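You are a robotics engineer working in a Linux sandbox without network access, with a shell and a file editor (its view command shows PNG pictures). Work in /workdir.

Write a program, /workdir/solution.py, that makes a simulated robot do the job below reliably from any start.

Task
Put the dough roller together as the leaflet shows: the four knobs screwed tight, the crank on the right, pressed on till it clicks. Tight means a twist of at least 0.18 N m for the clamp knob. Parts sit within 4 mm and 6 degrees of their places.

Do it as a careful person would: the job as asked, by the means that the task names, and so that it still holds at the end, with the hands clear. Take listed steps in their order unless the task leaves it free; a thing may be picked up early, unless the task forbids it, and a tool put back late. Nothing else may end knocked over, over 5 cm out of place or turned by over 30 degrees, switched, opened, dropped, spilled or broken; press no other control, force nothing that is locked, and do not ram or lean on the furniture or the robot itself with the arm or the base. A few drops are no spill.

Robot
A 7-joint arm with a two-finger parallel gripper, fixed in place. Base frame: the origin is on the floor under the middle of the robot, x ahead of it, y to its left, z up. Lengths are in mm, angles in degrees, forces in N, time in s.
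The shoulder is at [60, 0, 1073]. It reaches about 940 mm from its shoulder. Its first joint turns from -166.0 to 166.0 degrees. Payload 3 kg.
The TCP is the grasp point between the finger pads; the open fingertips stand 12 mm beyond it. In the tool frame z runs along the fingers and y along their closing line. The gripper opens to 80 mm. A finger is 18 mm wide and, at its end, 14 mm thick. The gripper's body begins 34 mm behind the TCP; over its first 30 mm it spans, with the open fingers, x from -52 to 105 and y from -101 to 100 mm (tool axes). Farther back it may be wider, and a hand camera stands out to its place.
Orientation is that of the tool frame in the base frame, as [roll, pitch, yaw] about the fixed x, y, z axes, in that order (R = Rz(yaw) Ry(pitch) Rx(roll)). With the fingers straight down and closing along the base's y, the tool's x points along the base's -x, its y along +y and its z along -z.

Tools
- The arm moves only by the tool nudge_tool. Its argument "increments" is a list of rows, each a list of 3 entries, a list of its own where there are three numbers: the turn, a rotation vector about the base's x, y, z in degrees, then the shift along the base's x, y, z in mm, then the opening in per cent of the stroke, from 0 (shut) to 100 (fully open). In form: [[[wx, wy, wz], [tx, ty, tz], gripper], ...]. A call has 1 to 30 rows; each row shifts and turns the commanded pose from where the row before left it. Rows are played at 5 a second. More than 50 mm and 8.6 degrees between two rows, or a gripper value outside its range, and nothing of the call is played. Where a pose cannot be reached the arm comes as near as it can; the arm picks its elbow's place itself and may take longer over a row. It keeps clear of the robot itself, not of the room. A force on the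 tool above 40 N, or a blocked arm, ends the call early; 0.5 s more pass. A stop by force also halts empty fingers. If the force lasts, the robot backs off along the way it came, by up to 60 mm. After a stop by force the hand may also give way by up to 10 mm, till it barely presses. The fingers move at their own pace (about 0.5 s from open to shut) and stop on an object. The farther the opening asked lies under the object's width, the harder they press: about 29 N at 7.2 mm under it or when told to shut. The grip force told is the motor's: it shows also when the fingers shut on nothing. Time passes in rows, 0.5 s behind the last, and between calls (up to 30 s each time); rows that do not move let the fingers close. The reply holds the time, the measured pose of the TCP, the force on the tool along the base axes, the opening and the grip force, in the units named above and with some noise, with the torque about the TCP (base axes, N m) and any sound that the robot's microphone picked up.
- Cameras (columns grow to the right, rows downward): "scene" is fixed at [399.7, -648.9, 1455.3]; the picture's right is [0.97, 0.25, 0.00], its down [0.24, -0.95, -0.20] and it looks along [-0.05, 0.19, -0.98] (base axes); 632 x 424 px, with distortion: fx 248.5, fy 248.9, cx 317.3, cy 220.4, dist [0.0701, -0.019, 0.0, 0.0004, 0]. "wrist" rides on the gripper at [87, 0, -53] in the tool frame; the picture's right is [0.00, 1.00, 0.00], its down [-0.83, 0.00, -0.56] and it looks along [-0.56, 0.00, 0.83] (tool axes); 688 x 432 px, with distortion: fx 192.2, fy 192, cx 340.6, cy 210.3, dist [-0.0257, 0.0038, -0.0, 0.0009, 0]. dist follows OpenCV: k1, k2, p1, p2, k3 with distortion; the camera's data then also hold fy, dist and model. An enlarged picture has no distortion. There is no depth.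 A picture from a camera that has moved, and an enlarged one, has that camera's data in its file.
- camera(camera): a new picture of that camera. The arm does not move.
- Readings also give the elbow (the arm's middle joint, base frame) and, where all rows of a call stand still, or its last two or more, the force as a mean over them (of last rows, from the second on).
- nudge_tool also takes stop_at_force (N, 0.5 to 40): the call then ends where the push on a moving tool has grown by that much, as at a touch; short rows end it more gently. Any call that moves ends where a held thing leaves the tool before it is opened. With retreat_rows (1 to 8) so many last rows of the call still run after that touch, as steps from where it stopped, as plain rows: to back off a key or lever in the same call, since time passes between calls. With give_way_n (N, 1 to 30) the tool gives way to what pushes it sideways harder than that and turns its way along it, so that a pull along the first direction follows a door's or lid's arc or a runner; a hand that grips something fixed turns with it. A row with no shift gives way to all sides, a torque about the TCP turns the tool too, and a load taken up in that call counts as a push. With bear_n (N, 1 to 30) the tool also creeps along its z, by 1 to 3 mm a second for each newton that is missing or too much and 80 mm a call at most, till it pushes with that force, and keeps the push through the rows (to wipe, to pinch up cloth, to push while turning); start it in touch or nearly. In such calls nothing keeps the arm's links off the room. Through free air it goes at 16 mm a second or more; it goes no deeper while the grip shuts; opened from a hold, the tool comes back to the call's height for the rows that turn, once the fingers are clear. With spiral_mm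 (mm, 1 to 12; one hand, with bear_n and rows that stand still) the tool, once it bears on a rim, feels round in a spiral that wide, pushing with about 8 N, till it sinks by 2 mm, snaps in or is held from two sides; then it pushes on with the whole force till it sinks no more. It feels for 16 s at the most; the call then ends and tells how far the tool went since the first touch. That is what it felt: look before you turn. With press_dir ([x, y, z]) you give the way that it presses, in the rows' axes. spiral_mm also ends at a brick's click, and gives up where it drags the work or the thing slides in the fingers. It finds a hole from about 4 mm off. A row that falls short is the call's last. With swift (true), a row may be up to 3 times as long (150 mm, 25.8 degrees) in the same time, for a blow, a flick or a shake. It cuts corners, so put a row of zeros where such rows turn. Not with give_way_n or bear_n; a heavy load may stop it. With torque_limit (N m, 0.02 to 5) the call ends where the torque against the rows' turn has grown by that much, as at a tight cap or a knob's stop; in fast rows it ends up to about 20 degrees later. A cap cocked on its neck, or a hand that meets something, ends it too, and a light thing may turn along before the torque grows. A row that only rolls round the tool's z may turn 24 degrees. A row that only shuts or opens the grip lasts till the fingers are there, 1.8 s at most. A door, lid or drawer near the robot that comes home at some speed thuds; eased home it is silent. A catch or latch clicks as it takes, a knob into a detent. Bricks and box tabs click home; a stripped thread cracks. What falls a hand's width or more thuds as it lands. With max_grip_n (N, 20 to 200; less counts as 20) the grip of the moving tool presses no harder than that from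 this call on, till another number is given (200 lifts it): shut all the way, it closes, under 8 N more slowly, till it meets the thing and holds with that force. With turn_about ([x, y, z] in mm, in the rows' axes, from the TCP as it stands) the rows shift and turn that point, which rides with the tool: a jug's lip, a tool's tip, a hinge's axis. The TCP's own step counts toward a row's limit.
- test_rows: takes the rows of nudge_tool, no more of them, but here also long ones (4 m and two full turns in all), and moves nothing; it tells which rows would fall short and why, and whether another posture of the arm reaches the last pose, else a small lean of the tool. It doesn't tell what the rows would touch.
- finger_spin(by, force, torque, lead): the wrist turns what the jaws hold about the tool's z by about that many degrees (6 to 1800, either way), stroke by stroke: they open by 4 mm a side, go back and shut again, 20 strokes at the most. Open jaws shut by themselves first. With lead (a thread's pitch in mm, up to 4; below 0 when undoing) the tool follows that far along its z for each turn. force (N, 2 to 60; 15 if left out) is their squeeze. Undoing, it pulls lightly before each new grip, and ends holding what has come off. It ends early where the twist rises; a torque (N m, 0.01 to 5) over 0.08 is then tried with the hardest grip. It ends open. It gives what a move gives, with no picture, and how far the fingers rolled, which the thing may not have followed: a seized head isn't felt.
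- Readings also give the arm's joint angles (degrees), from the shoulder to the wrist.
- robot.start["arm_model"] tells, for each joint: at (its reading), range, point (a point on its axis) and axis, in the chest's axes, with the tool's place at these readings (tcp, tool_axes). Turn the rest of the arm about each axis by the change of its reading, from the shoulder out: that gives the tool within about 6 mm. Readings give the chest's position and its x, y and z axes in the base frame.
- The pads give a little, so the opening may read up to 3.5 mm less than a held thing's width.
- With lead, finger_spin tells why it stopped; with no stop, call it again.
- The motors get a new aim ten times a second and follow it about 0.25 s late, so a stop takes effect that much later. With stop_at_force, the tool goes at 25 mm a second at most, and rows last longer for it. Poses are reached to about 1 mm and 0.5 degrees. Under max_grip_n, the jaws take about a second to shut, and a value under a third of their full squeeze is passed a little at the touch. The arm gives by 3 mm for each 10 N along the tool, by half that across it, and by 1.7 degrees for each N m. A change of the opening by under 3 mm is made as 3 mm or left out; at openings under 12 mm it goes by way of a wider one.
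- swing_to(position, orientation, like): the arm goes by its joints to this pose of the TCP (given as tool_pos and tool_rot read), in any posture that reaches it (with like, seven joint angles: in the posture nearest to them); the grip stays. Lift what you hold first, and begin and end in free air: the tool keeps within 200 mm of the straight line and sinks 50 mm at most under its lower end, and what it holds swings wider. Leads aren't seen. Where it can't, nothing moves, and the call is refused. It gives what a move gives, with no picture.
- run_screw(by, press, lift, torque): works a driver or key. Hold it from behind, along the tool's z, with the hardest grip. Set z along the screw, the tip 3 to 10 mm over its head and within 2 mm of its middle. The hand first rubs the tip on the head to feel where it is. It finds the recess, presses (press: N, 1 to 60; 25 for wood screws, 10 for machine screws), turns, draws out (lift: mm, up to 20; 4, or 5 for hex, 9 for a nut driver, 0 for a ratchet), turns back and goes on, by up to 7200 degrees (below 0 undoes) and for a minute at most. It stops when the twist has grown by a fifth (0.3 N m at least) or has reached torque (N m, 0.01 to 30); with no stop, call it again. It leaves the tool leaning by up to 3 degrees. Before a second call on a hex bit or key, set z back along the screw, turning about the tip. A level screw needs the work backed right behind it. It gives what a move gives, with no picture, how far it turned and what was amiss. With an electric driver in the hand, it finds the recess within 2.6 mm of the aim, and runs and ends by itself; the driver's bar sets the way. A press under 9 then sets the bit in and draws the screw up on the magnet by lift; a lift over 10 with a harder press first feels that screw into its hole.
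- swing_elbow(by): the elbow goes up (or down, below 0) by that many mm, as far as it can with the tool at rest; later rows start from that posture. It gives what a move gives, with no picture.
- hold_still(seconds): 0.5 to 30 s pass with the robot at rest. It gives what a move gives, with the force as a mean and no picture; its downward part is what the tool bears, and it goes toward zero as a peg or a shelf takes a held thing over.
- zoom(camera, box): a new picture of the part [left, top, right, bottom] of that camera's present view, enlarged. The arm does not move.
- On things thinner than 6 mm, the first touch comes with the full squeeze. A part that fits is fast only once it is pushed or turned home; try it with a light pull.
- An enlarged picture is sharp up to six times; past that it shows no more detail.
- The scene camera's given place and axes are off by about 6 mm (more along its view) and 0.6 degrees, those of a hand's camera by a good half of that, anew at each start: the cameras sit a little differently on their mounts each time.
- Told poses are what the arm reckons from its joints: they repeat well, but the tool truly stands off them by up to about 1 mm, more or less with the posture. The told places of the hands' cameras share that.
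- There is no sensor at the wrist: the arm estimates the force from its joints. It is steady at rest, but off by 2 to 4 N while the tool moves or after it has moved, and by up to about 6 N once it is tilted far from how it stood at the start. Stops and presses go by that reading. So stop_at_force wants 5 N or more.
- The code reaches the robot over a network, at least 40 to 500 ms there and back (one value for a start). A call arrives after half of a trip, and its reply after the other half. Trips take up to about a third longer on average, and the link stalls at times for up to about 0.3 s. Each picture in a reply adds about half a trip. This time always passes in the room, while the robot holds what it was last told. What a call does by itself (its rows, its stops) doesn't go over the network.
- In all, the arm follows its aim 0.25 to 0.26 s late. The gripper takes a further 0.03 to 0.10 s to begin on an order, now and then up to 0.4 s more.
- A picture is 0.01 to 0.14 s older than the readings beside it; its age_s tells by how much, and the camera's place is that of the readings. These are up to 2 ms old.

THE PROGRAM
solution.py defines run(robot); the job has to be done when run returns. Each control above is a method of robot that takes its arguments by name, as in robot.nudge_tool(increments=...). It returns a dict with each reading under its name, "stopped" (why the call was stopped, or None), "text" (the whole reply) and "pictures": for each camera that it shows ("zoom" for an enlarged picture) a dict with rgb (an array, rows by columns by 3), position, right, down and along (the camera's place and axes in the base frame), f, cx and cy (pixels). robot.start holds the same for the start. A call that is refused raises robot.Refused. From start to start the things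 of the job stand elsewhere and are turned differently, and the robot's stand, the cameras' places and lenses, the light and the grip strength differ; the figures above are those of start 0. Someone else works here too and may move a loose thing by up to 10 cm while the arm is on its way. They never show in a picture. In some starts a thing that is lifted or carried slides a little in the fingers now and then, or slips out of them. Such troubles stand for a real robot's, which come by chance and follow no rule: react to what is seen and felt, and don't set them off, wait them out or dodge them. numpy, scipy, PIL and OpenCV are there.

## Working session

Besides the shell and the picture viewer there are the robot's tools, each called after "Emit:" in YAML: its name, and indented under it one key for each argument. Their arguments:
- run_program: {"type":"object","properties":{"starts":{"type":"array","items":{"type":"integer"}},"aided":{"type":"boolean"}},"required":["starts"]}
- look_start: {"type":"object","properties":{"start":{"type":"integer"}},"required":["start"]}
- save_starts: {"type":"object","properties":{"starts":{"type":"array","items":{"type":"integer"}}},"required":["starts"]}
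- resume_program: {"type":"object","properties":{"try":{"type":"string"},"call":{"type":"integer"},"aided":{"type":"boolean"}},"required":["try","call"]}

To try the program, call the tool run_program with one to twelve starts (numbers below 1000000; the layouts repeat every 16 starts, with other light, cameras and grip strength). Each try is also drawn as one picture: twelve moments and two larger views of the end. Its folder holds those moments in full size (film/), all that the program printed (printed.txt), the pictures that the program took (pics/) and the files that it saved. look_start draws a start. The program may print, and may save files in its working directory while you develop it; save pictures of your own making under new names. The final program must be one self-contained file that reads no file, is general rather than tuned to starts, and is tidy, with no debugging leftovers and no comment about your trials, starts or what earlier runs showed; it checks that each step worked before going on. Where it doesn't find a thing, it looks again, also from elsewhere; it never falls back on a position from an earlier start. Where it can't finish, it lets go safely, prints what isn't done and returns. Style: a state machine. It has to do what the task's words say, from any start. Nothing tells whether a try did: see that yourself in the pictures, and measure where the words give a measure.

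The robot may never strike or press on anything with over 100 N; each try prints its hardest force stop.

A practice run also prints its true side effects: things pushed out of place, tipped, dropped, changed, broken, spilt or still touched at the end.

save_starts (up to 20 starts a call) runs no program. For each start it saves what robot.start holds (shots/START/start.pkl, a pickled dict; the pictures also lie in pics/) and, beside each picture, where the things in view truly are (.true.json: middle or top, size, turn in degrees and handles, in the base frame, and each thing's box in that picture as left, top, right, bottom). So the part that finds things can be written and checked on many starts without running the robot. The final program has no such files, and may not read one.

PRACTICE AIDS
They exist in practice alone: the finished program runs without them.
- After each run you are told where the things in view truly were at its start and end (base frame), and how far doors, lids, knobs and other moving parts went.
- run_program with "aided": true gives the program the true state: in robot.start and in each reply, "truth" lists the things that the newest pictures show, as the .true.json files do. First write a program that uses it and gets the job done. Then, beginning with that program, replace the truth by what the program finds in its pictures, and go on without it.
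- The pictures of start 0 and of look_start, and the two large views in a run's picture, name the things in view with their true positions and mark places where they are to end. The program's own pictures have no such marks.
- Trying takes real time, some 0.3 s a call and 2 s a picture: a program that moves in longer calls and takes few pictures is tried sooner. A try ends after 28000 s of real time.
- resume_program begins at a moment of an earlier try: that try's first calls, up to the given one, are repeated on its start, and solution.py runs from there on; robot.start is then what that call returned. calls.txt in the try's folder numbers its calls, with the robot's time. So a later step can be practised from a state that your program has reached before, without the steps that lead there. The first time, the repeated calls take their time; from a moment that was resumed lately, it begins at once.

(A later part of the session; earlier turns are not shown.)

Emit:
run_program:
  starts: [0]
  aided: true

```text
start 0: the program ran to its end; ended at 22 s after 15 calls; force stops 0; side effects: none; picture: runs/003_start0/film.png
truly, at the start (base frame, mm): roller frame middle [440.0, -440.0, 812.0], turned -34.0 degrees; drive roller middle [698.0, -292.0, 768.0], turned -124.0 degrees; plain roller middle [735.0, -221.0, 768.0], turned -124.0 degrees; tall bearing block middle [345.0, -602.0, 769.0], turned 80.0 degrees; top bearing block middle [274.0, -528.0, 758.0], turned -141.0 degrees; tall bearing block middle [352.0, -728.0, 769.0], turned 115.0 degrees; top bearing block middle [225.0, -552.0, 758.0], turned -105.0 degrees; clamp knob middle [197.0, -602.0, 758.0], turned -135.0 degrees; clamp knob middle [159.0, -640.0, 758.0], turned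 -135.0 degrees; clamp knob middle [273.0, -651.0, 758.0], turned -180.0 degrees; clamp knob middle [200.0, -681.0, 758.0], turned -135.0 degrees; crank middle [241.0, -718.0, 759.0], turned 149.0 degrees; parts board middle [283.0, -651.0, 751.0], turned -135.0 degrees
truly, at the end (base frame, mm): roller frame middle [440.0, -440.0, 812.0], turned -34.0 degrees; drive roller middle [698.0, -292.0, 768.0], turned -124.0 degrees; plain roller middle [735.0, -221.0, 768.0], turned -124.0 degrees; tall bearing block middle [345.0, -602.0, 769.0], turned 80.0 degrees; top bearing block middle [274.0, -528.0, 758.0], turned -141.0 degrees; tall bearing block middle [352.0, -728.0, 769.0], turned 115.0 degrees; top bearing block middle [225.0, -552.0, 758.0], turned -105.0 degrees; clamp knob middle [197.0, -602.0, 758.0], turned -135.0 degrees; clamp knob middle [159.0, -640.0, 758.0], turned -135.0 degrees; clamp knob middle [273.0, -651.0, 758.0], turned -180.0 degrees; clamp knob middle [200.0, -681.0, 758.0], turned -135.0 degrees; crank middle [241.0, -718.0, 759.0], turned 149.0 degrees; roller cradle middle [721.0, -259.0, 747.0], turned -124.0 degrees; leaflet middle [841.0, -607.0, 873.0], turned -135.0 degrees
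/workdir/runs/003_start0 ['.link', 'solution.py', 'printed.txt', 'pics']
move 9 real 1.59 [ 274.5 -776.1  905. ] [274.7, -775.5, 905.3] [179.9, -0.1, 120.1] [-73.4, 68.5, -3.3, 33.6, 3.2, 78.0, -15.3] 2.7 [] None
zoom real 0.56 (433, 688, 3) 740.6 3.85 times; it has an f, cx and cy of its own
t: 2.7
tool_pos: [274.7, -775.5, 905.3]
tool_rot: [179.9, -0.1, 120.1]
contact_force: [-1.5, 1.5, 0.2]
wrist_torque: [-0.22, -0.25, 0.01]
gripper_width: 79.9
grip_force: 0.1
joint angles: [-73.4, 68.5, -3.3, 33.6, 3.2, 78.0, -15.3]
elbow: [148.0, -311.9, 1112.1]
joints allow a turn about the tool's z of: [140.0, -200.0]
chest position: [-0.1, 0.0, 1073.0]
chest axes: [[1.0, 0.0, 0.0], [0.0, 1.0, -0.0001], [0.0, 0.0001, 1.0]]
dict_keys(['stopped', 'text', 't', 'tool_pos', 'tool_rot', 'contact_force', 'wrist_torque', 'gripper_width', 'grip_force', 'joint angles', 'elbow', "joints allow a turn about the tool's z of", 'chest position', 'chest axes', 'truth', 'pictures'])
move 8 real 1.31 [ 207.5 -776.1  905. ] [207.4, -776.8, 905.1] [180.0, 0.0, 59.8] [-73.2, 59.7, -12.1, 50.6, 11.0, 70.6, 37.2] 5.1 [] None
zoom real 0.73 (433, 688, 3) 732.7 3.81 times; it has an f, cx and cy of its own
move 8 real 1.35 [ 378.5 -660.1  915. ] [378.8, -659.7, 914.6] [-179.6, 0.3, 120.0] [-62.5, 42.2, -2.2, 79.4, 1.2, 58.2, -4.8] 7.5 [] None
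zoom real 0.53 (433, 688, 3) 732.7 3.81 times; it has an f, cx and cy of its own
move 6 real 1.14 [ 490.7 -474.2 1017.7] [490.5, -474.2, 1018.2] [180.0, -0.3, 146.0] [-54.2, 18.9, 7.2, 101.2, -2.7, 60.5, -12.1] 9.5 [] None
zoom real 0.55 (433, 688, 3) 397.9 2.07 times; it has an f, cx and cy of its own
move 12 real 1.89 [ 405.8 -490.7 1017.7] [405.1, -491.3, 1017.9] [179.6, 0.1, 55.9] [-48.8, 11.7, -6.4, 111.6, 1.7, 56.4, 68.0] 12.7 [] None
zoom real 0.73 (433, 688, 3) 393.7 2.05 times; it has an f, cx and cy of its own
move 12 real 2.07 [ 600 -350 1000] [599.6, -350.1, 999.7] [-180.0, 0.3, 146.2] [-43.9, 20.4, 12.1, 102.3, -5.0, 57.6, 4.0] 16.2 [] None
move 6 real 1.3 [ 830.7 -381.5  884.2] [773.6, -372.9, 912.1] [-179.9, -0.1, 146.2] [-29.8, 72.9, 8.7, 24.8, -8.5, 82.7, 7.7] 18.2 [] None
zoom real 0.8 (433, 688, 3) 1239.0 6.45 times; it has an f, cx and cy of its own
move 12 real 1.9 [ 811.8 -284.2  884.2] [812.2, -284.3, 884.4] [179.7, 0.0, -123.9] [-26.7, 70.2, 17.0, 34.8, -16.4, 76.7, -72.9] 21.5 [] None
zoom real 0.53 (433, 688, 3) 897.7 4.67 times; it has an f, cx and cy of its own
```

```bash
cd /workdir && ls runs runs/003_start0/pics; cat > mont.py <<'EOF'
import sys
from PIL import Image
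def mont(files,out,cols=2,w=688):
    ims=[Image.open(f).convert('RGB') for f in files]
    ims=[im.resize((w,int(im.height*w/im.width)),Image.LANCZOS) for im in ims]
    h=max(i.height for i in ims); rows=(len(ims)+cols-1)//cols
    W=Image.new('RGB',(w*cols,h*rows))
    for k,im in enumerate(ims): W.paste(im,((k%cols)*w,(k//cols)*h))
    W.save(out)
if __name__=='__main__':
    mont(sys.argv[4:],sys.argv[1],int(sys.argv[2]),int(sys.argv[3]))
EOF
python3 mont.py pics/m.png 2 900 runs/003_start0/pics/*zoom.png
```

```text
runs:
001_start0
003_start0

runs/003_start0/pics:
000_scene.json
000_scene.png
000_wrist.json
000_wrist.png
002_zoom.json
002_zoom.png
005_zoom.json
005_zoom.png
007_zoom.json
007_zoom.png
009_zoom.json
009_zoom.png
012_zoom.json
012_zoom.png
016_zoom.json
016_zoom.png
018_zoom.json
018_zoom.png
```

View /workdir/pics/m.png

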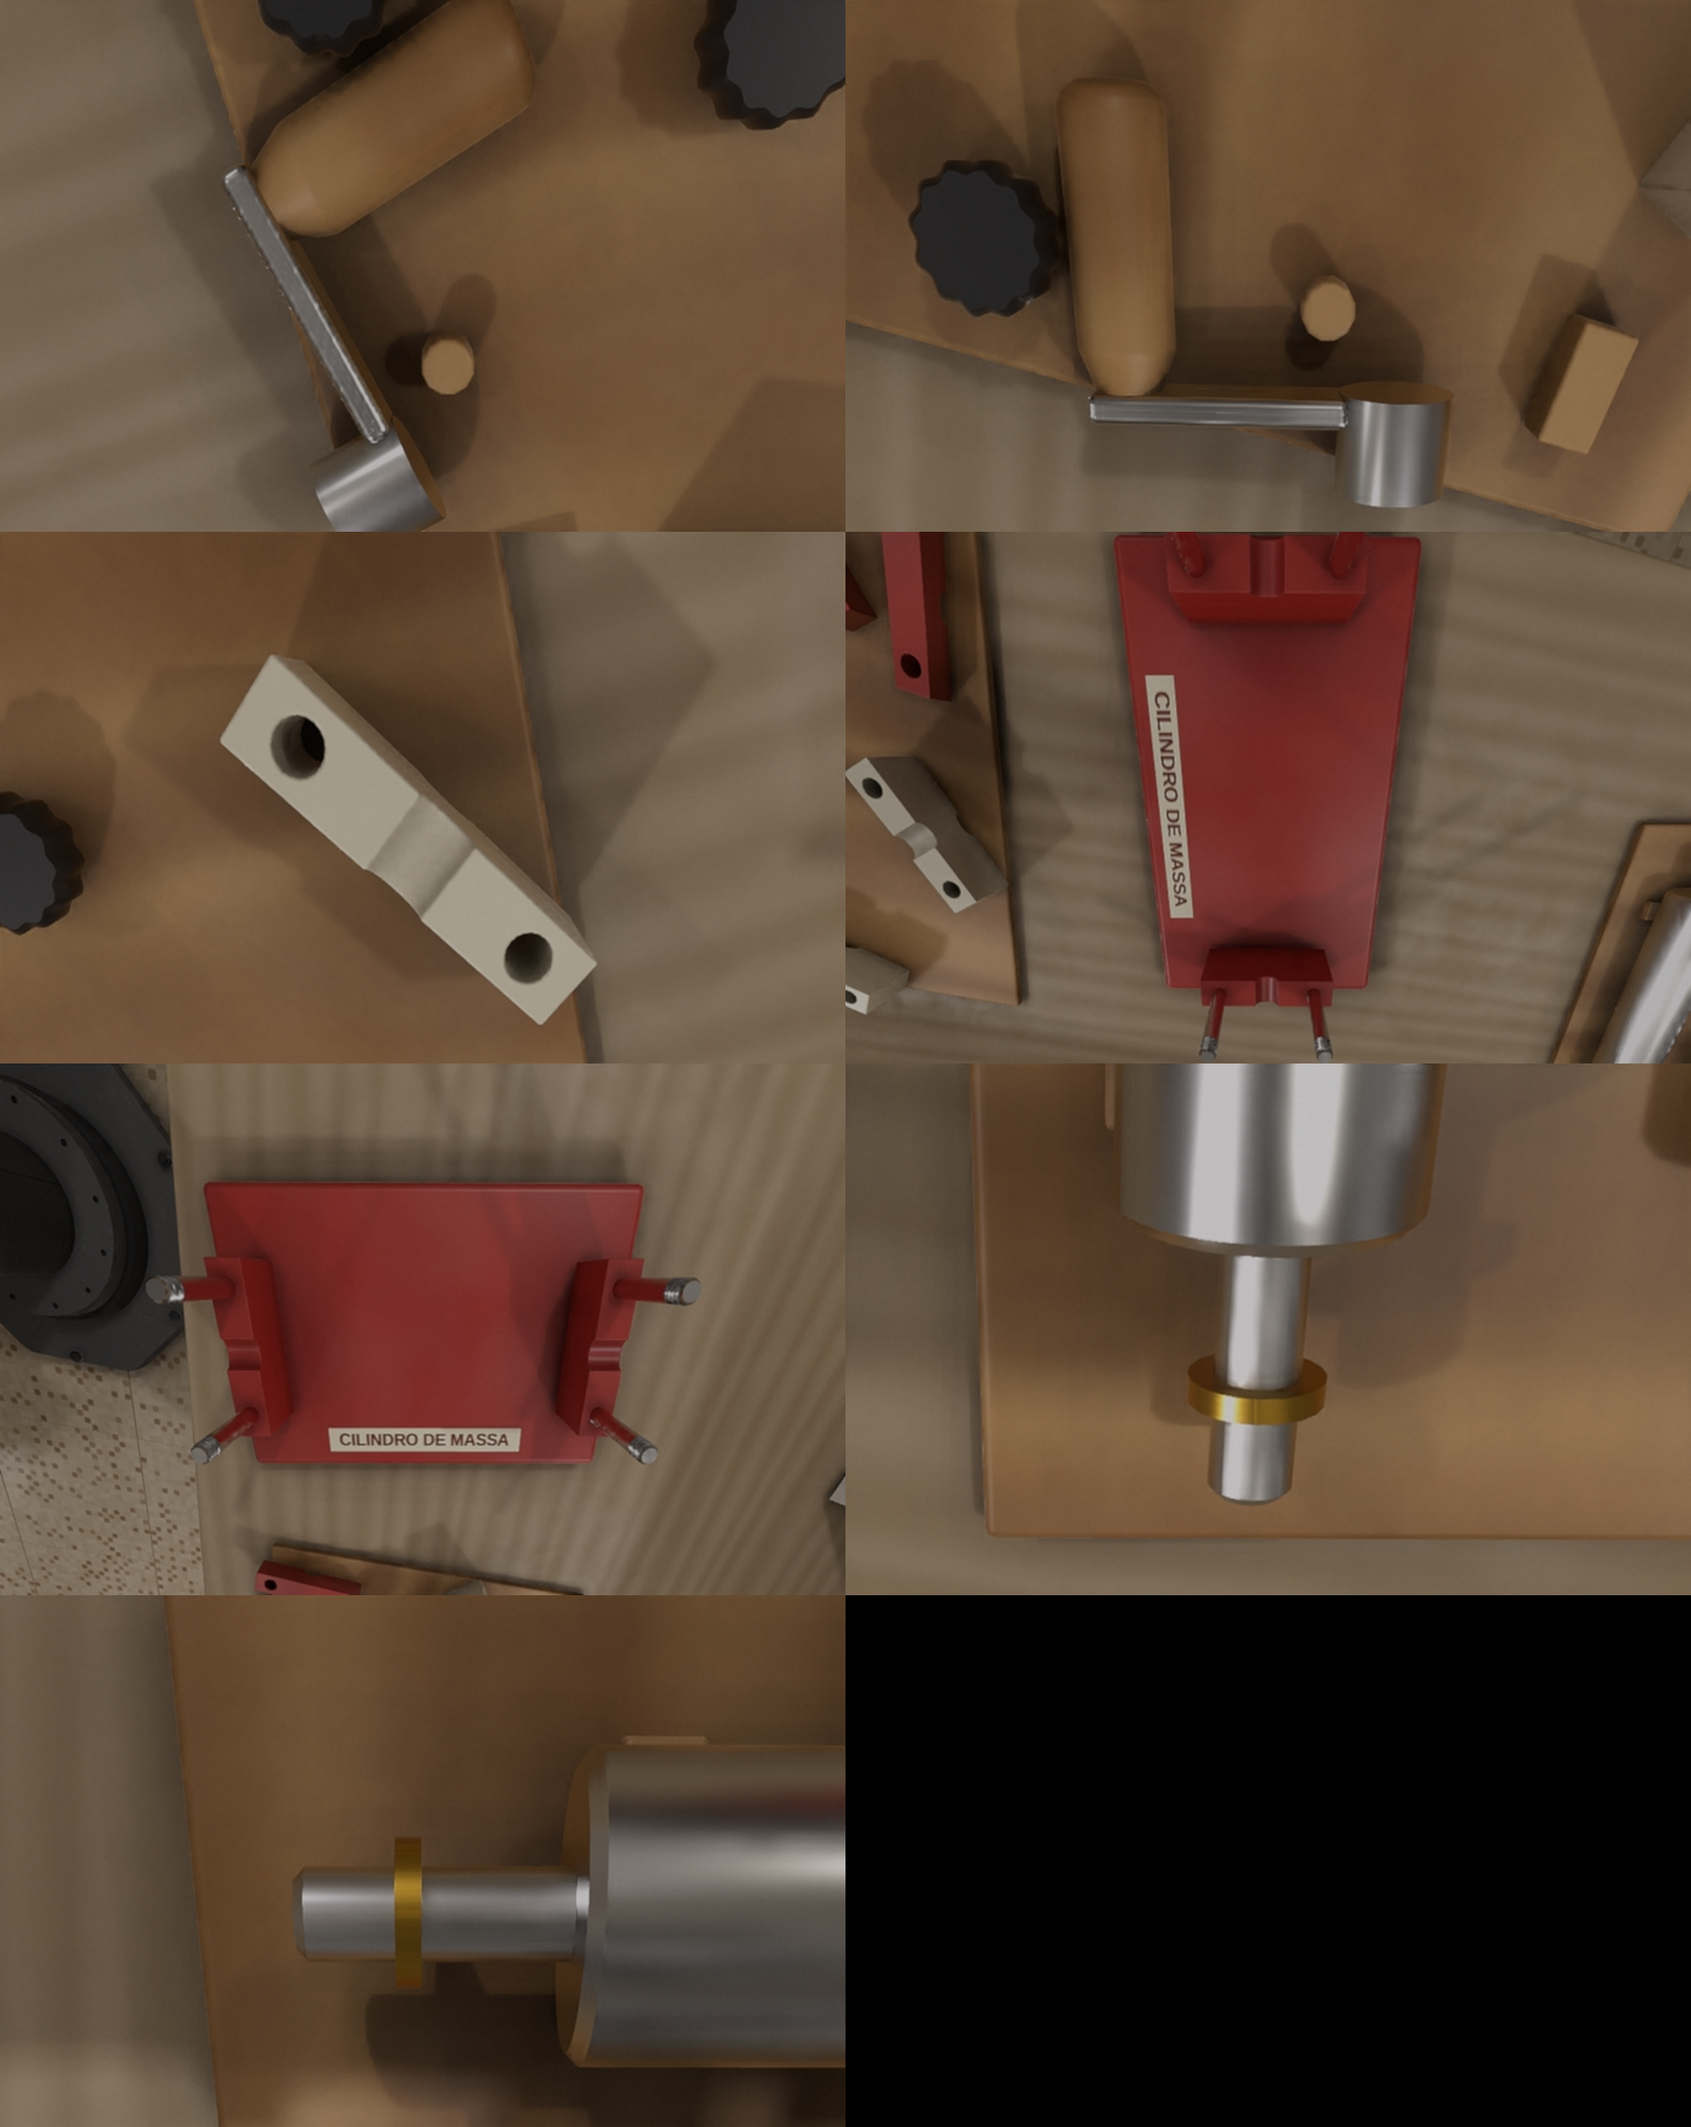

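```bash
mkdir -p /workdir/dev && cd /workdir && cat > dev/explore.py <<'EOF'
import numpy as np, time, os, pickle
from scipy.spatial.transform import Rotation as Rot
def rotm(r): return Rot.from_euler('xyz',r['tool_rot'],degrees=True).as_matrix()
def down(yaw,tilt=0):
    c,s=np.cos(np.radians(yaw)),np.sin(np.radians(yaw))
    R=np.array([[-c,-s,0],[-s,c,0],[0,0,-1.]])
    return R@Rot.from_euler('y',-tilt,degrees=True).as_matrix()   # tilt>0: fingers point forward, camera... 
class A:
    def __init__(s,robot): s.r=robot; s.last=robot.start; s.g=100; s.log=[]; s.yaw=0
    def move(s,p,R,via=None,**kw):
        p0=np.array(s.last['tool_pos']); R0=rotm(s.last)
        w=Rot.from_matrix(R@R0.T).as_rotvec(degrees=True); d=np.array(p)-p0
        n=int(max(1,np.ceil(np.linalg.norm(d)/45),np.ceil(np.linalg.norm(w)/8)))
        s.last=s.r.nudge_tool(increments=[[list(w/n),list(d/n),s.g]]*n+[[[0,0,0],[0,0,0],s.g]],**kw)
        e=np.array(s.last['tool_pos'])-p
        print('move',np.round(p,1),'err',np.round(e,1),round(np.degrees(Rot.from_matrix(R@rotm(s.last).T).magnitude()),1),s.last['joint angles'],s.last['t'],s.last['stopped'])
    def look(s,target,yaw,tilt,dist,half,tag='',off=-0.1):
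        R=down(yaw,tilt)
        d=np.array([off,0,1.]); d/=np.linalg.norm(d)
        cam=np.array(target)-R@d*dist
        s.move(cam-R@np.array([87,0,-53.]),R)
        s.zoom(target,half,tag)
    def zoom(s,target,half,tag=''):
        R=rotm(s.last); p=np.array(s.last['tool_pos'])
        q=R.T@(np.array(target)-p)-np.array([87,0,-53.])
        x=q[1]; y=-0.827*q[0]-0.562*q[2]; z=-0.562*q[0]+0.827*q[2]
        u=340.6+192*x/z; v=210.3+192*y/z; h=192*half/z
        s.box([int(max(0,u-h*1.59)),int(max(0,v-h)),int(min(688,u+h*1.59)),int(min(432,v+h))],tag)
    def box(s,b,tag='',cam='wrist'):
        r=s.r.zoom(camera=cam,box=b)
        s.log.append(dict(tag=tag,pic=r['pictures']['zoom'],p=s.last['tool_pos'],rot=s.last['tool_rot'],w=s.last['gripper_width'],q=s.last['joint angles']))
    def save(s): pickle.dump(s.log,open('log.pkl','wb'))
EOF
cat > solution.py <<'EOF'
import sys; sys.path.insert(0,'/workdir/dev')
from explore import *
def run(robot):
    a=A(robot)
    T=robot.start['truth']
    get=lambda n:[t for t in T if t['name']==n]
    print(down(0,30))
    F=get('roller frame')[0]; c=np.array(F['centre']); fy=F['yaw']
    ex=np.array([np.cos(np.radians(fy)),np.sin(np.radians(fy)),0]); ey=np.array([-ex[1],ex[0],0])
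    az=np.degrees(np.arctan2(c[1],c[0]-60))
    for yaw,tilt in ((-90,0),(-45,15),(0,0),(0,30),(45,-15),(90,0),(135,10),(180,0)):
        a.look(c-[0,0,20],az+yaw,tilt,270,125,'frame')
    a.move(c+[0,0,200],down(az+90))
    for s in (-1,1):
        a.look(c+s*90*ex+[0,0,20],fy+270 if False else fy-90+360*0,0,230,65,'wall') if False else None
    for yaw in (90,0):
      for s in (-1,1):
        a.look(c+s*90*ex+[0,0,20],az+yaw,0,230,70,'wall',off=-0.35)
    for g in (100,50,32,20,0):
        a.g=g; a.move(np.array(a.last['tool_pos']),rotm(a.last)); a.box([200,210,482,387],'finger')
    a.g=100
    for n in ('tall bearing block','top bearing block','clamp knob','crank'):
        c=np.array(get(n)[0]['centre']); az=np.degrees(np.arctan2(c[1],c[0]-60))
        for yaw,tilt,off in ((0,10,-0.1),(0,20,-0.45),(60,0,-0.45),(-60,0,-0.45)):
            a.look(c,az+yaw,tilt,220,{'clamp knob':30,'crank':60}.get(n,45),n,off=off)
    a.save()
    sc=robot.start['pictures']['scene']
    p=sc['position']+sc['along']*520
    a.move([330,-500,1000],down(-60))
    for R in (down(-60),down(-45,60),down(-45,90)):
        a.move([380,-560,1000],R); a.box([200,60,480,250],'hand','scene')
    a.save()
EOF
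```

```text
(no output)
```

Emit:
run_program:
  starts: [6]
  aided: true

```text
start 6: the program ran to its end; ended at 86 s after 74 calls; force stops 0; side effects: none; picture: runs/004_start6/film.png
truly, at the start (base frame, mm): roller frame middle [460.0, -390.0, 812.0], turned -158.0 degrees; drive roller middle [670.0, -260.0, 768.0], turned -133.0 degrees; plain roller middle [717.0, -195.0, 768.0], turned -133.0 degrees; tall bearing block middle [240.0, -657.0, 769.0], turned 40.0 degrees; top bearing block middle [290.0, -530.0, 758.0], turned -96.0 degrees; tall bearing block middle [327.0, -752.0, 765.0], turned 90.0 degrees; top bearing block middle [223.0, -555.0, 758.0], turned -135.0 degrees; clamp knob middle [162.0, -566.0, 758.0], turned -135.0 degrees; clamp knob middle [114.0, -610.0, 758.0], turned -56.0 degrees; clamp knob middle [289.0, -637.0, 758.0], turned 106.0 degrees; clamp knob middle [165.0, -646.0, 758.0], turned -135.0 degrees; crank middle [235.0, -709.0, 784.0], turned -45.0 degrees; parts board middle [247.0, -615.0, 751.0], turned -135.0 degrees
truly, at the end (base frame, mm): roller frame middle [460.0, -390.0, 812.0], turned -158.0 degrees; drive roller middle [670.0, -260.0, 768.0], turned -133.0 degrees; plain roller middle [717.0, -195.0, 768.0], turned -133.0 degrees; tall bearing block middle [240.0, -657.0, 769.0], turned 40.0 degrees; top bearing block middle [290.0, -530.0, 758.0], turned -96.0 degrees; tall bearing block middle [327.0, -752.0, 765.0], turned 90.0 degrees; top bearing block middle [223.0, -555.0, 758.0], turned -135.0 degrees; clamp knob middle [162.0, -566.0, 758.0], turned -135.0 degrees; clamp knob middle [114.0, -610.0, 758.0], turned -56.0 degrees; clamp knob middle [289.0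, -637.0, 758.0], turned 106.0 degrees; clamp knob middle [165.0, -646.0, 758.0], turned -135.0 degrees; crank middle [235.0, -709.0, 784.0], turned -45.0 degrees; parts board middle [247.0, -615.0, 751.0], turned -135.0 degrees
[-79.1, 4.1, 26.2, 125.6, -2.1, 50.9, -7.3] 32.8 None
move [ 384.  -431.2  996.6] err [0. 0. 0.] 0.0 [-79.1, 4.1, 26.2, 125.6, -2.1, 50.9, -7.3] 33.9 None
move [ 384.  -431.2  996.6] err [0. 0. 0.] 0.0 [-79.1, 4.1, 26.2, 125.6, -2.1, 50.9, -7.3] 35.1 None
move [ 384.  -431.2  996.6] err [ 0.  -0.1  0. ] 0.0 [-79.1, 4.1, 26.2, 125.6, -2.1, 50.9, -7.3] 36.4 None
move [ 249.3 -691.1  943.7] err [ 0.1 -0.3 -1. ] 0.3 [-88.0, 33.1, 15.5, 94.9, -12.0, 43.3, 6.9] 38.8 None
move [ 225.8 -605.3  906.6] err [ 0.2 -0.1  1.1] 0.1 [-88.8, 21.0, 13.1, 124.5, -14.1, 15.3, 10.2] 40.3 None
move [ 236.8 -656.2  916.6] err [-0.3  0.9 -0.3] 0.3 [-98.1, 35.4, 27.3, 95.7, -19.3, 53.4, -48.7] 42.8 None
move [ 242.3 -654.7  916.6] err [ 0.6 -1.1 -0.8] 0.3 [-79.7, 32.6, 6.1, 95.7, -4.1, 51.7, 62.5] 46.7 None
move [ 304.1 -562.4  932.7] err [0.2 0.3 0.6] 0.3 [-86.1, 18.2, 19.8, 120.5, -11.2, 33.0, 7.8] 49.4 None
move [ 268.7 -480.9  895.6] err [-0.1  0.2 -0.4] 0.5 [-85.2, 9.8, 16.0, 145.3, -15.0, 5.2, 11.7] 50.9 None
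move [ 286.7 -529.6  905.6] err [0.5 0.1 0.3] 0.3 [-99.6, 21.2, 33.5, 120.7, -17.2, 42.9, -48.7] 53.3 None
move [ 292.  -527.4  905.6] err [-0.2 -0.5  0.4] 0.3 [-80.8, 18.4, 14.8, 121.1, -6.9, 41.6, 64.8] 57.4 None
move [ 168.3 -600.8  932.7] err [-0.3 -0.  -0.3] 0.1 [-98.2, 17.7, 18.6, 121.1, -10.1, 32.5, 6.8] 59.5 None
move [ 152.5 -513.3  895.6] err [0.2 1.1 0. ] 0.3 [-96.4, 9.2, 14.2, 145.9, -14.5, 5.2, 11.4] 61.0 None
move [ 158.9 -564.9  905.6] err [-0.1 -1.2  0.4] 0.1 [-110.8, 20.4, 31.2, 121.4, -15.4, 42.2, -49.9] 63.5 None
move [ 164.5 -563.9  905.6] err [ 1.  -0.3 -0.1] 0.4 [-92.2, 17.9, 12.9, 121.8, -5.6, 40.9, 64.3] 67.5 None
move [ 243.5 -743.3  958.7] err [-0.4  0.4  0.1] 0.3 [-92.8, 42.4, 22.8, 78.5, -19.4, 52.6, 9.9] 70.2 None
move [ 222.2 -657.   921.6] err [ 0.6 -0.   0.6] 0.3 [-97.4, 27.3, 21.3, 113.1, -21.6, 22.4, 14.5] 71.7 None
move [ 231.8 -708.1  931.6] err [-0.2 -0.1 -0.1] 0.2 [-100.1, 45.4, 32.9, 78.9, -25.6, 63.2, -47.2] 74.2 None
move [ 237.4 -706.7  931.6] err [ 0.1 -0.6 -0.1] 0.2 [-86.4, 41.5, 14.1, 79.2, -10.7, 60.9, 65.8] 78.1 None
move [ 330 -500 1000] err [-0.4  0.1 -0.6] 0.3 [-93.6, 9.2, 32.9, 119.8, -6.3, 52.3, 2.6] 81.0 None
move [ 380 -560 1000] err [ 0.  -0.7 -0.6] 0.3 [-89.1, 24.1, 32.8, 100.8, -14.9, 59.8, 9.1] 82.2 None
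move [ 380 -560 1000] err [-0.2  0.3  1.2] 0.2 [-112.1, 29.4, 49.3, 134.6, -13.0, -29.6, -18.6] 84.7 None
move [ 380 -560 1000] err [-0.6 -0.4  0.1] 27.2 [-116.0, 34.2, 54.9, 134.9, -8.2, -32.7, -26.8] 85.6 None
```

```bash
cd /workdir && head -30 runs/004_start6/printed.txt; python3 -c "
import pickle
from PIL import Image
from mont import mont
L=pickle.load(open('runs/004_start6/log.pkl','rb'))
for i,l in enumerate(L):
    Image.fromarray(l['pic']['rgb']).save(f'pics/e{i}.png'); print(i,l['tag'],l['pic']['f'],end='; ')
mont([f'pics/e{i}.png' for i in (12,14,16,9,33,34,35,29,30,31,32,26)],'pics/m.png',3,640)
"
```

```text
[[-0.8660254  0.         0.5      ]
 [ 0.         1.         0.       ]
 [-0.5        0.        -0.8660254]]
move [ 418.  -433.1 1007.7] err [ 0.6 -0.9  0.5] 0.2 [-63.3, 6.6, 13.2, 120.1, -1.9, 53.5, 85.0] 4.3 None
move [ 460.  -392.3 1015.9] err [-0.3  0.4 -0.1] 0.0 [-58.2, 1.4, 15.9, 128.5, -17.3, 41.0, 59.2] 6.4 None
move [ 503.1 -432.  1007.7] err [-0.4 -0.3  0.2] 0.4 [-67.0, 17.1, 24.5, 107.2, -7.9, 57.6, 5.1] 8.5 None
move [ 420.1 -351.1 1008.8] err [-0.4  0.7 -0.9] 0.4 [-63.6, -10.9, 22.2, 152.8, 16.5, 7.4, -11.9] 10.1 None
move [ 573.9 -388.6  984.7] err [ 0.2 -0.8  0.8] 0.1 [-56.8, 31.7, 27.8, 88.3, -22.5, 77.6, -24.0] 12.6 None
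move [ 502.  -346.9 1007.7] err [ 0.5  0.2 -0.7] 0.2 [-74.7, 8.0, 37.5, 120.4, -6.0, 53.3, -79.8] 14.8 None
move [ 459.7 -368.2 1014.8] err [ 0.1 -0.1  1.3] 0.3 [-85.1, 8.6, 41.8, 117.5, 1.4, 63.2, -134.7] 16.8 None
move [ 416.9 -348.  1007.7] err [ 0.2 -0.4 -1. ] 0.2 [-84.8, -5.0, 40.2, 133.2, 4.2, 50.4, -183.2] 18.9 None
move [ 460. -390. 1012.] err [ 0.7  0.2 -0.3] 0.4 [-85.2, 7.4, 41.9, 120.7, -6.1, 54.0, -85.3] 22.2 None
move [ 551.1 -348.4  996.1] err [-0.4 -0.3 -0.5] 0.1 [-74.3, 17.8, 41.6, 112.0, -14.2, 55.3, -71.6] 23.6 None
move [ 384.2 -415.8  996.1] err [-0.3 -0.1  0.5] 0.2 [-87.4, 2.0, 35.5, 128.3, -1.3, 50.0, -96.9] 25.3 None
move [ 551.3 -364.   996.1] err [ 1.8 -0.1 -0.2] 0.4 [-67.2, 18.3, 33.3, 109.1, -12.1, 56.4, 16.0] 28.6 None
move [ 384.4 -431.4  996.1] err [-0.2  0.2  0.4] 0.4 [-79.1, 4.1, 26.2, 125.6, -2.0, 50.9, -7.3] 30.5 None
move [ 384.2 -431.2  996.5] err [-0.2 -0.1  0.1] 0.1 [-79.1, 4.1, 26.2, 125.6, -2.1, 50.9, -7.3] 31.5 None
move [ 384.  -431.3  996.6] err [0.  0.1 0. ] 0.0 [-79.1, 4.1, 26.2, 125.6, -2.1, 50.9, -7.3] 32.8 None
move [ 384.  -431.2  996.6] err [0. 0. 0.] 0.0 [-79.1, 4.1, 26.2, 125.6, -2.1, 50.9, -7.3] 33.9 None
move [ 384.  -431.2  996.6] err [0. 0. 0.] 0.0 [-79.1, 4.1, 26.2, 125.6, -2.1, 50.9, -7.3] 35.1 None
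move [ 384.  -431.2  996.6] err [ 0.  -0.1  0. ] 0.0 [-79.1, 4.1, 26.2, 125.6, -2.1, 50.9, -7.3] 36.4 None
move [ 249.3 -691.1  943.7] err [ 0.1 -0.3 -1. ] 0.3 [-88.0, 33.1, 15.5, 94.9, -12.0, 43.3, 6.9] 38.8 None
move [ 225.8 -605.3  906.6] err [ 0.2 -0.1  1.1] 0.1 [-88.8, 21.0, 13.1, 124.5, -14.1, 15.3, 10.2] 40.3 None
move [ 236.8 -656.2  916.6] err [-0.3  0.9 -0.3] 0.3 [-98.1, 35.4, 27.3, 95.7, -19.3, 53.4, -48.7] 42.8 None
move [ 242.3 -654.7  916.6] err [ 0.6 -1.1 -0.8] 0.3 [-79.7, 32.6, 6.1, 95.7, -4.1, 51.7, 62.5] 46.7 None
move [ 304.1 -562.4  932.7] err [0.2 0.3 0.6] 0.3 [-86.1, 18.2, 19.8, 120.5, -11.2, 33.0, 7.8] 49.4 None
move [ 268.7 -480.9  895.6] err [-0.1  0.2 -0.4] 0.5 [-85.2, 9.8, 16.0, 145.3, -15.0, 5.2, 11.7] 50.9 None
move [ 286.7 -529.6  905.6] err [0.5 0.1 0.3] 0.3 [-99.6, 21.2, 33.5, 120.7, -17.2, 42.9, -48.7] 53.3 None
move [ 292.  -527.4  905.6] err [-0.2 -0.5  0.4] 0.3 [-80.8, 18.4, 14.8, 121.1, -6.9, 41.6, 64.8] 57.4 None
move [ 168.3 -600.8  932.7] err [-0.3 -0.  -0.3] 0.1 [-98.2, 17.7, 18.6, 121.1, -10.1, 32.5, 6.8] 59.5 None
0 frame 395.8; 1 frame 396.0; 2 frame 395.8; 3 frame 393.8; 4 frame 396.0; 5 frame 393.8; 6 frame 397.8; 7 frame 395.9; 8 wall 671.9; 9 wall 677.1; 10 wall 675.5; 11 wall 677.6; 12 finger 454.9; 13 finger 454.9; 14 finger 454.9; 15 finger 454.9; 16 finger 454.9; 17 tall bearing block 897.7; 18 tall bearing block 1043.2; 19 tall bearing block 1032.3; 20 tall bearing block 1032.3; 21 top bearing block 907.9; 22 top bearing block 1032.3; 23 top bearing block 1032.3; 24 top bearing block 1032.3; 25 clamp knob 1350.4; 26 clamp knob 1562.7; 27 clamp knob 1560.3; 28 clamp knob 1562.7; 29 crank 677.1; 30 crank 769.5; 31 crank 769.9; 32 crank 774.6; 33 hand 647.2; 34 hand 647.2; 35 hand 647.2; 
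```

View /workdir/pics/m.png

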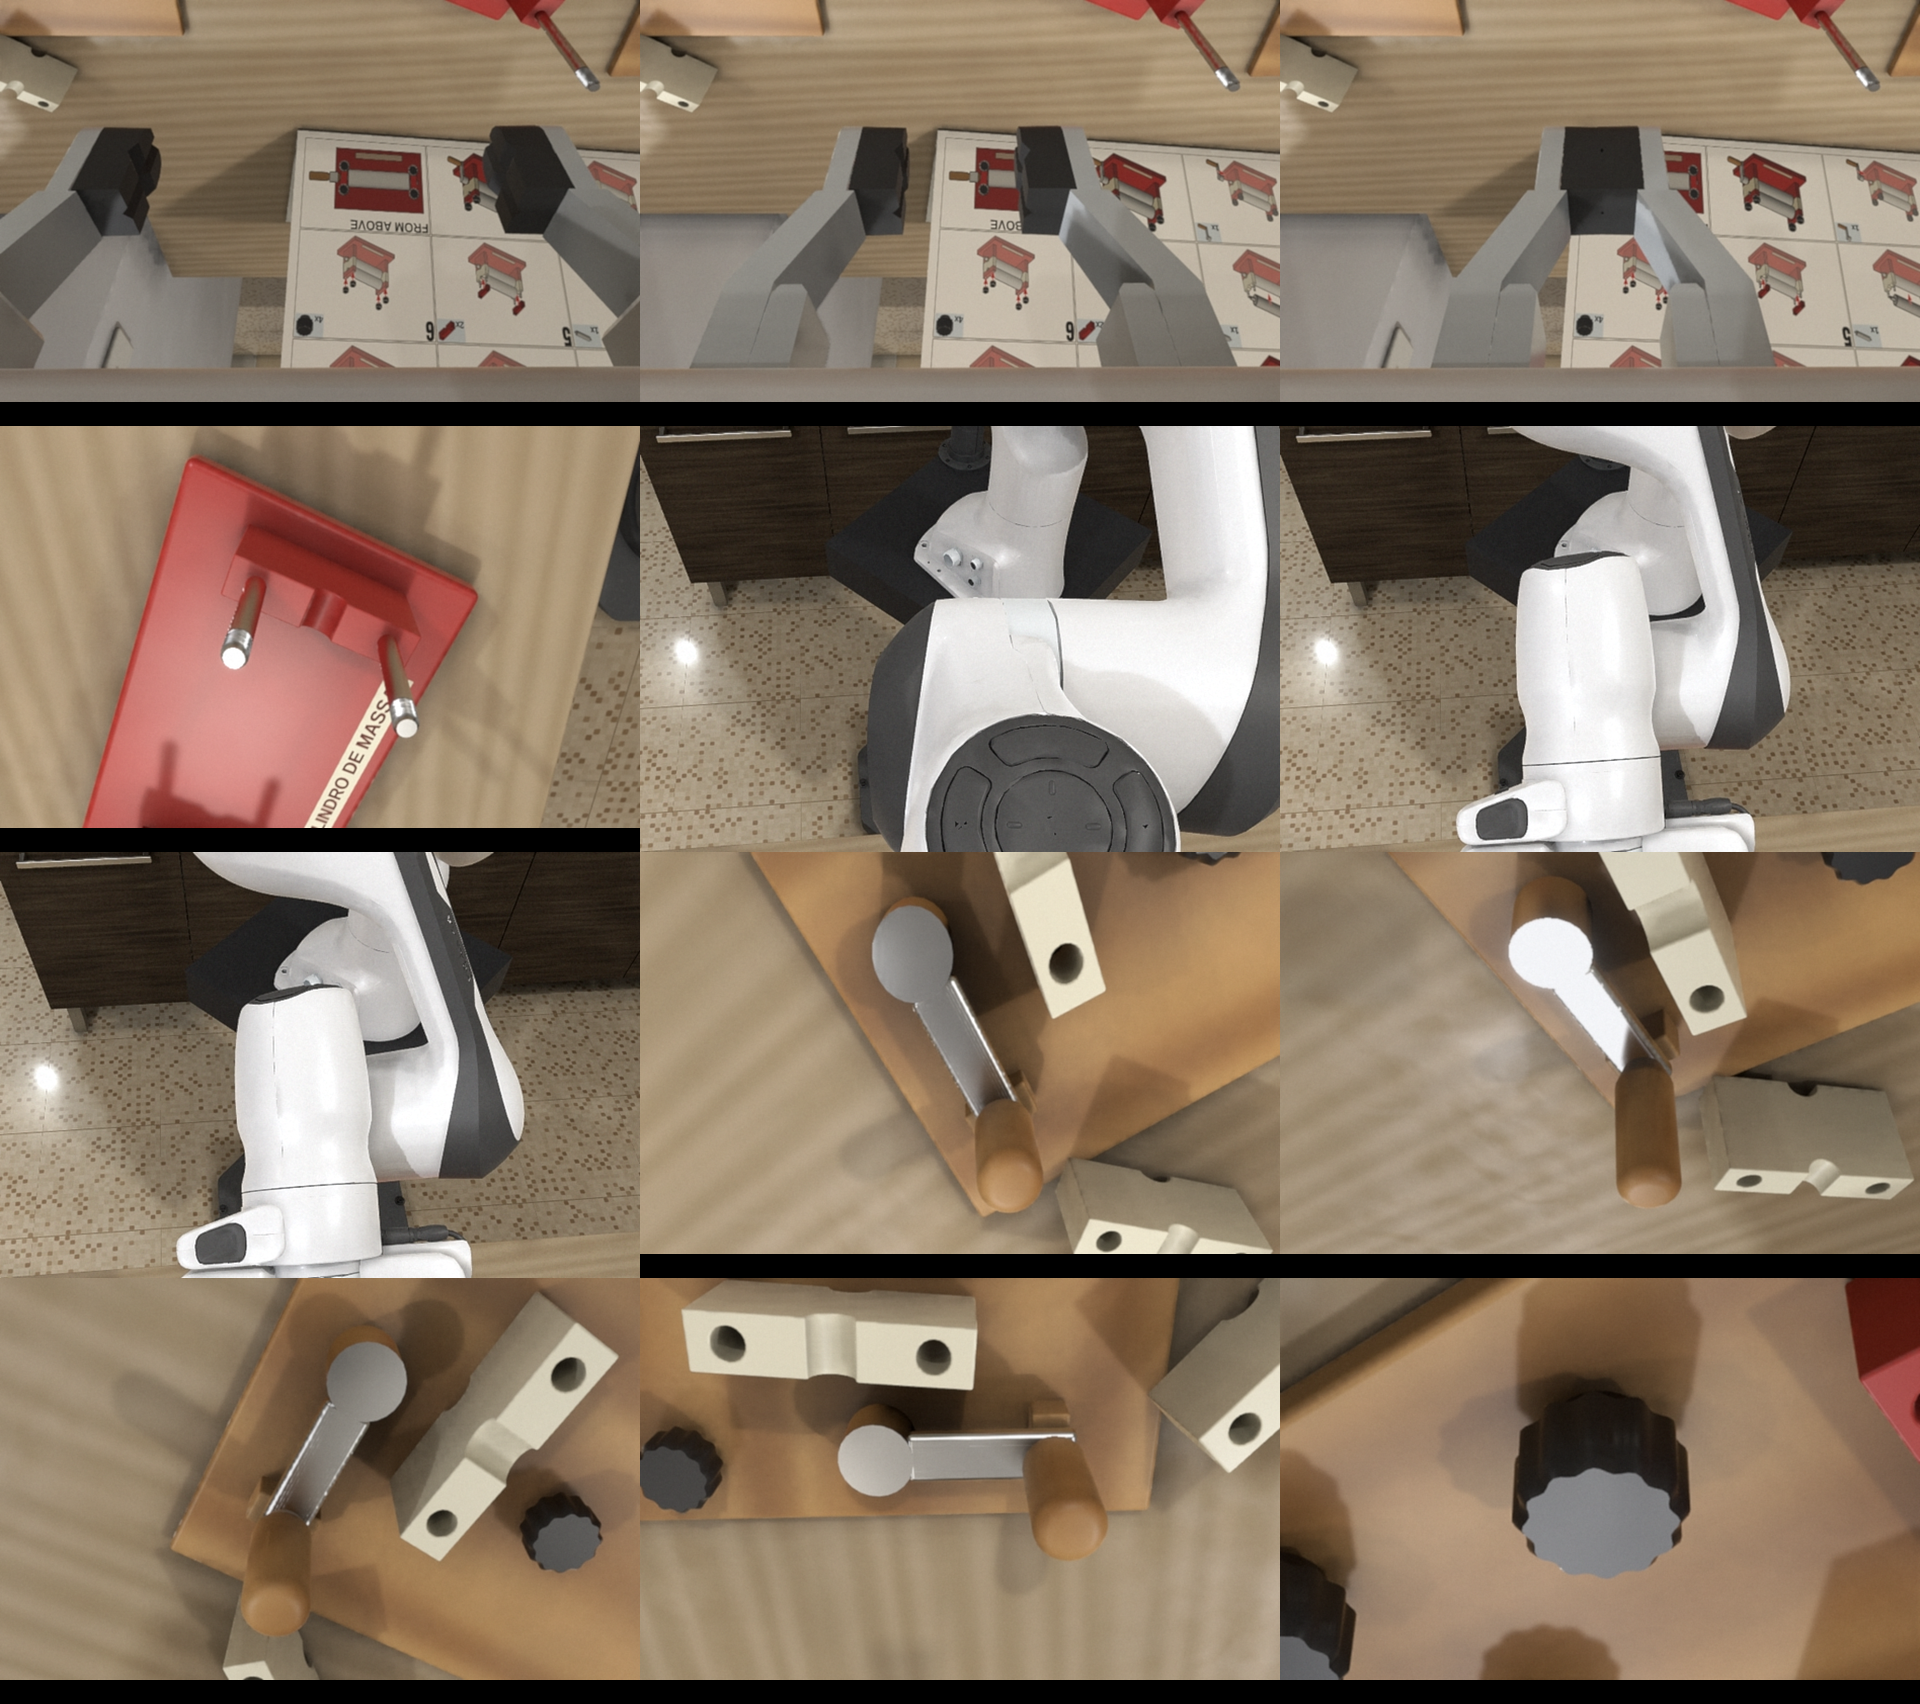

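```bash
cd /workdir && cat > solution.py <<'EOF'
import sys; sys.path.insert(0,'/workdir/dev')
from explore import *
def run(robot):
    a=A(robot)
    sc=robot.start['pictures']['scene']
    p=np.array([520,-60,1130.])
    def shot(c,half):
        q=c-sc['position']; z=q@sc['along']; u=sc['cx']+sc['f']*(q@sc['right'])/z; v=sc['cy']+sc['f']*(q@sc['down'])/z; h=sc['f']*half/z
        a.box([int(u-1.49*h),int(v-h),int(u+1.49*h),int(v+h)],'hand','scene')
    az=np.degrees(np.arctan2(*(p-sc['position'])[[1,0]]))
    p=np.array([520,-60,1250.])
    a.move(p,down(az-90)); shot(p+[0,0,50],90); shot(p+[0,0,110],160)
    a.move(p,down(az)); shot(p+[0,0,50],90); 
    a.g=0;a.move(p,down(az-90)); a.move(p,down(az-180)); shot(p+[0,0,50],90)
    a.save()
EOF
```

```text
(no output)
```

Emit:
run_program:
  starts: [10]

```text
start 10: the program crashed; ended at 2 s after 3 calls; force stops 0; side effects: none; picture: runs/005_start10/film.png
truly, at the start (base frame, mm): roller frame middle [347.0, 467.0, 812.0], turned -50.0 degrees; drive roller middle [177.0, 647.0, 768.0], turned -54.0 degrees; plain roller middle [123.0, 706.0, 768.0], turned -54.0 degrees; tall bearing block middle [567.0, 317.0, 769.0], turned -22.0 degrees; top bearing block middle [445.0, 262.0, 758.0], turned -45.0 degrees; tall bearing block middle [609.0, 390.0, 761.0], turned 56.0 degrees; top bearing block middle [464.0, 228.0, 758.0], turned 142.0 degrees; clamp knob middle [481.0, 170.0, 758.0], turned -49.0 degrees; clamp knob middle [534.0, 124.0, 758.0], turned -45.0 degrees; clamp knob middle [588.0, 245.0, 758.0], turned 126.0 degrees; clamp knob middle [661.0, 181.0, 750.0], turned -45.0 degrees; crank middle [638.0, 235.0, 784.0], turned 45.0 degrees; parts board middle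 [544.0, 248.0, 751.0], turned -45.0 degrees
truly, at the end (base frame, mm): roller frame middle [347.0, 467.0, 812.0], turned -50.0 degrees; drive roller middle [177.0, 647.0, 768.0], turned -54.0 degrees; plain roller middle [123.0, 706.0, 768.0], turned -54.0 degrees; tall bearing block middle [567.0, 317.0, 769.0], turned -22.0 degrees; top bearing block middle [445.0, 262.0, 758.0], turned -45.0 degrees; tall bearing block middle [609.0, 390.0, 761.0], turned 56.0 degrees; top bearing block middle [464.0, 228.0, 758.0], turned 142.0 degrees; clamp knob middle [481.0, 170.0, 758.0], turned -49.0 degrees; clamp knob middle [534.0, 124.0, 758.0], turned -45.0 degrees; clamp knob middle [588.0, 245.0, 758.0], turned 126.0 degrees; clamp knob middle [661.0, 181.0, 750.0], turned -45.0 degrees; crank middle [638.0, 235.0, 784.0], turned 45.0 degrees
move [ 520.  -60. 1250.] err [ 0.5  0.  -0.2] 0.2 [-2.8, -17.0, -3.9, 110.7, -1.1, 86.0, 8.7] 1.8 None
Traceback (most recent call last):
  File "solution.py", line 12, in run
    a.move(p,down(az-90)); shot(p+[0,0,50],90); shot(p+[0,0,110],160)
                                                ~~~~^^^^^^^^^^^^^^^^^
  File "solution.py", line 9, in shot
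    a.box([int(u-1.49*h),int(v-h),int(u+1.49*h),int(v+h)],'hand','scene')
    ~~~~~^^^^^^^^^^^^^^^^^^^^^^^^^^^^^^^^^^^^^^^^^^^^^^^^^^^^^^^^^^^^^^^^
  File "/workdir/dev/explore.py", line 30, in box
    r=s.r.zoom(camera=cam,box=b)
Refused: -70 is not a number from 0 to 424
```

```bash
cd /workdir && python3 -c "
import pickle,glob,cv2,numpy as np
from PIL import Image
from mont import mont
from scipy.spatial.transform import Rotation as Rot
L=pickle.load(open(sorted(glob.glob('runs/*start10'))[-1]+'/log.pkl','rb'))
for i,l in enumerate(L):
    P=l['pic']; im=cv2.resize(P['rgb'],None,fx=1.5,fy=1.5,interpolation=cv2.INTER_CUBIC)
    R=Rot.from_euler('xyz',l['rot'],degrees=True).as_matrix()
    st=10 if i!=1 else 20
    for a in range(-120,121,st):
      for z in range(-260,21,st):
        q=R@([a,0,z] if i<2 else [0,a,z])+l['p']-P['position']; d=q@P['along']
        u=(P['cx']+P['f']*(q@P['right'])/d)*1.5; v=(P['cy']+P['f']*(q@P['down'])/d)*1.5
        cv2.circle(im,(int(u),int(v)),2 if (a%50==0 and z%50==0) else 1,(255,0,0) if (a==0 or z==0) else (0,200,0),-1)
    Image.fromarray(im).save(f'pics/e{i}.png')
mont([f'pics/e{i}.png' for i in range(4)],'pics/m.png',2,948)
"
```

```text
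Traceback (most recent call last):
  File "<string>", line 6, in <module>
    L=pickle.load(open(sorted(glob.glob('runs/*start10'))[-1]+'/log.pkl','rb'))
                  ~~~~^^^^^^^^^^^^^^^^^^^^^^^^^^^^^^^^^^^^^^^^^^^^^^^^^^^^^^^^
FileNotFoundError: [Errno 2] No such file or directory: 'runs/005_start10/log.pkl'
```

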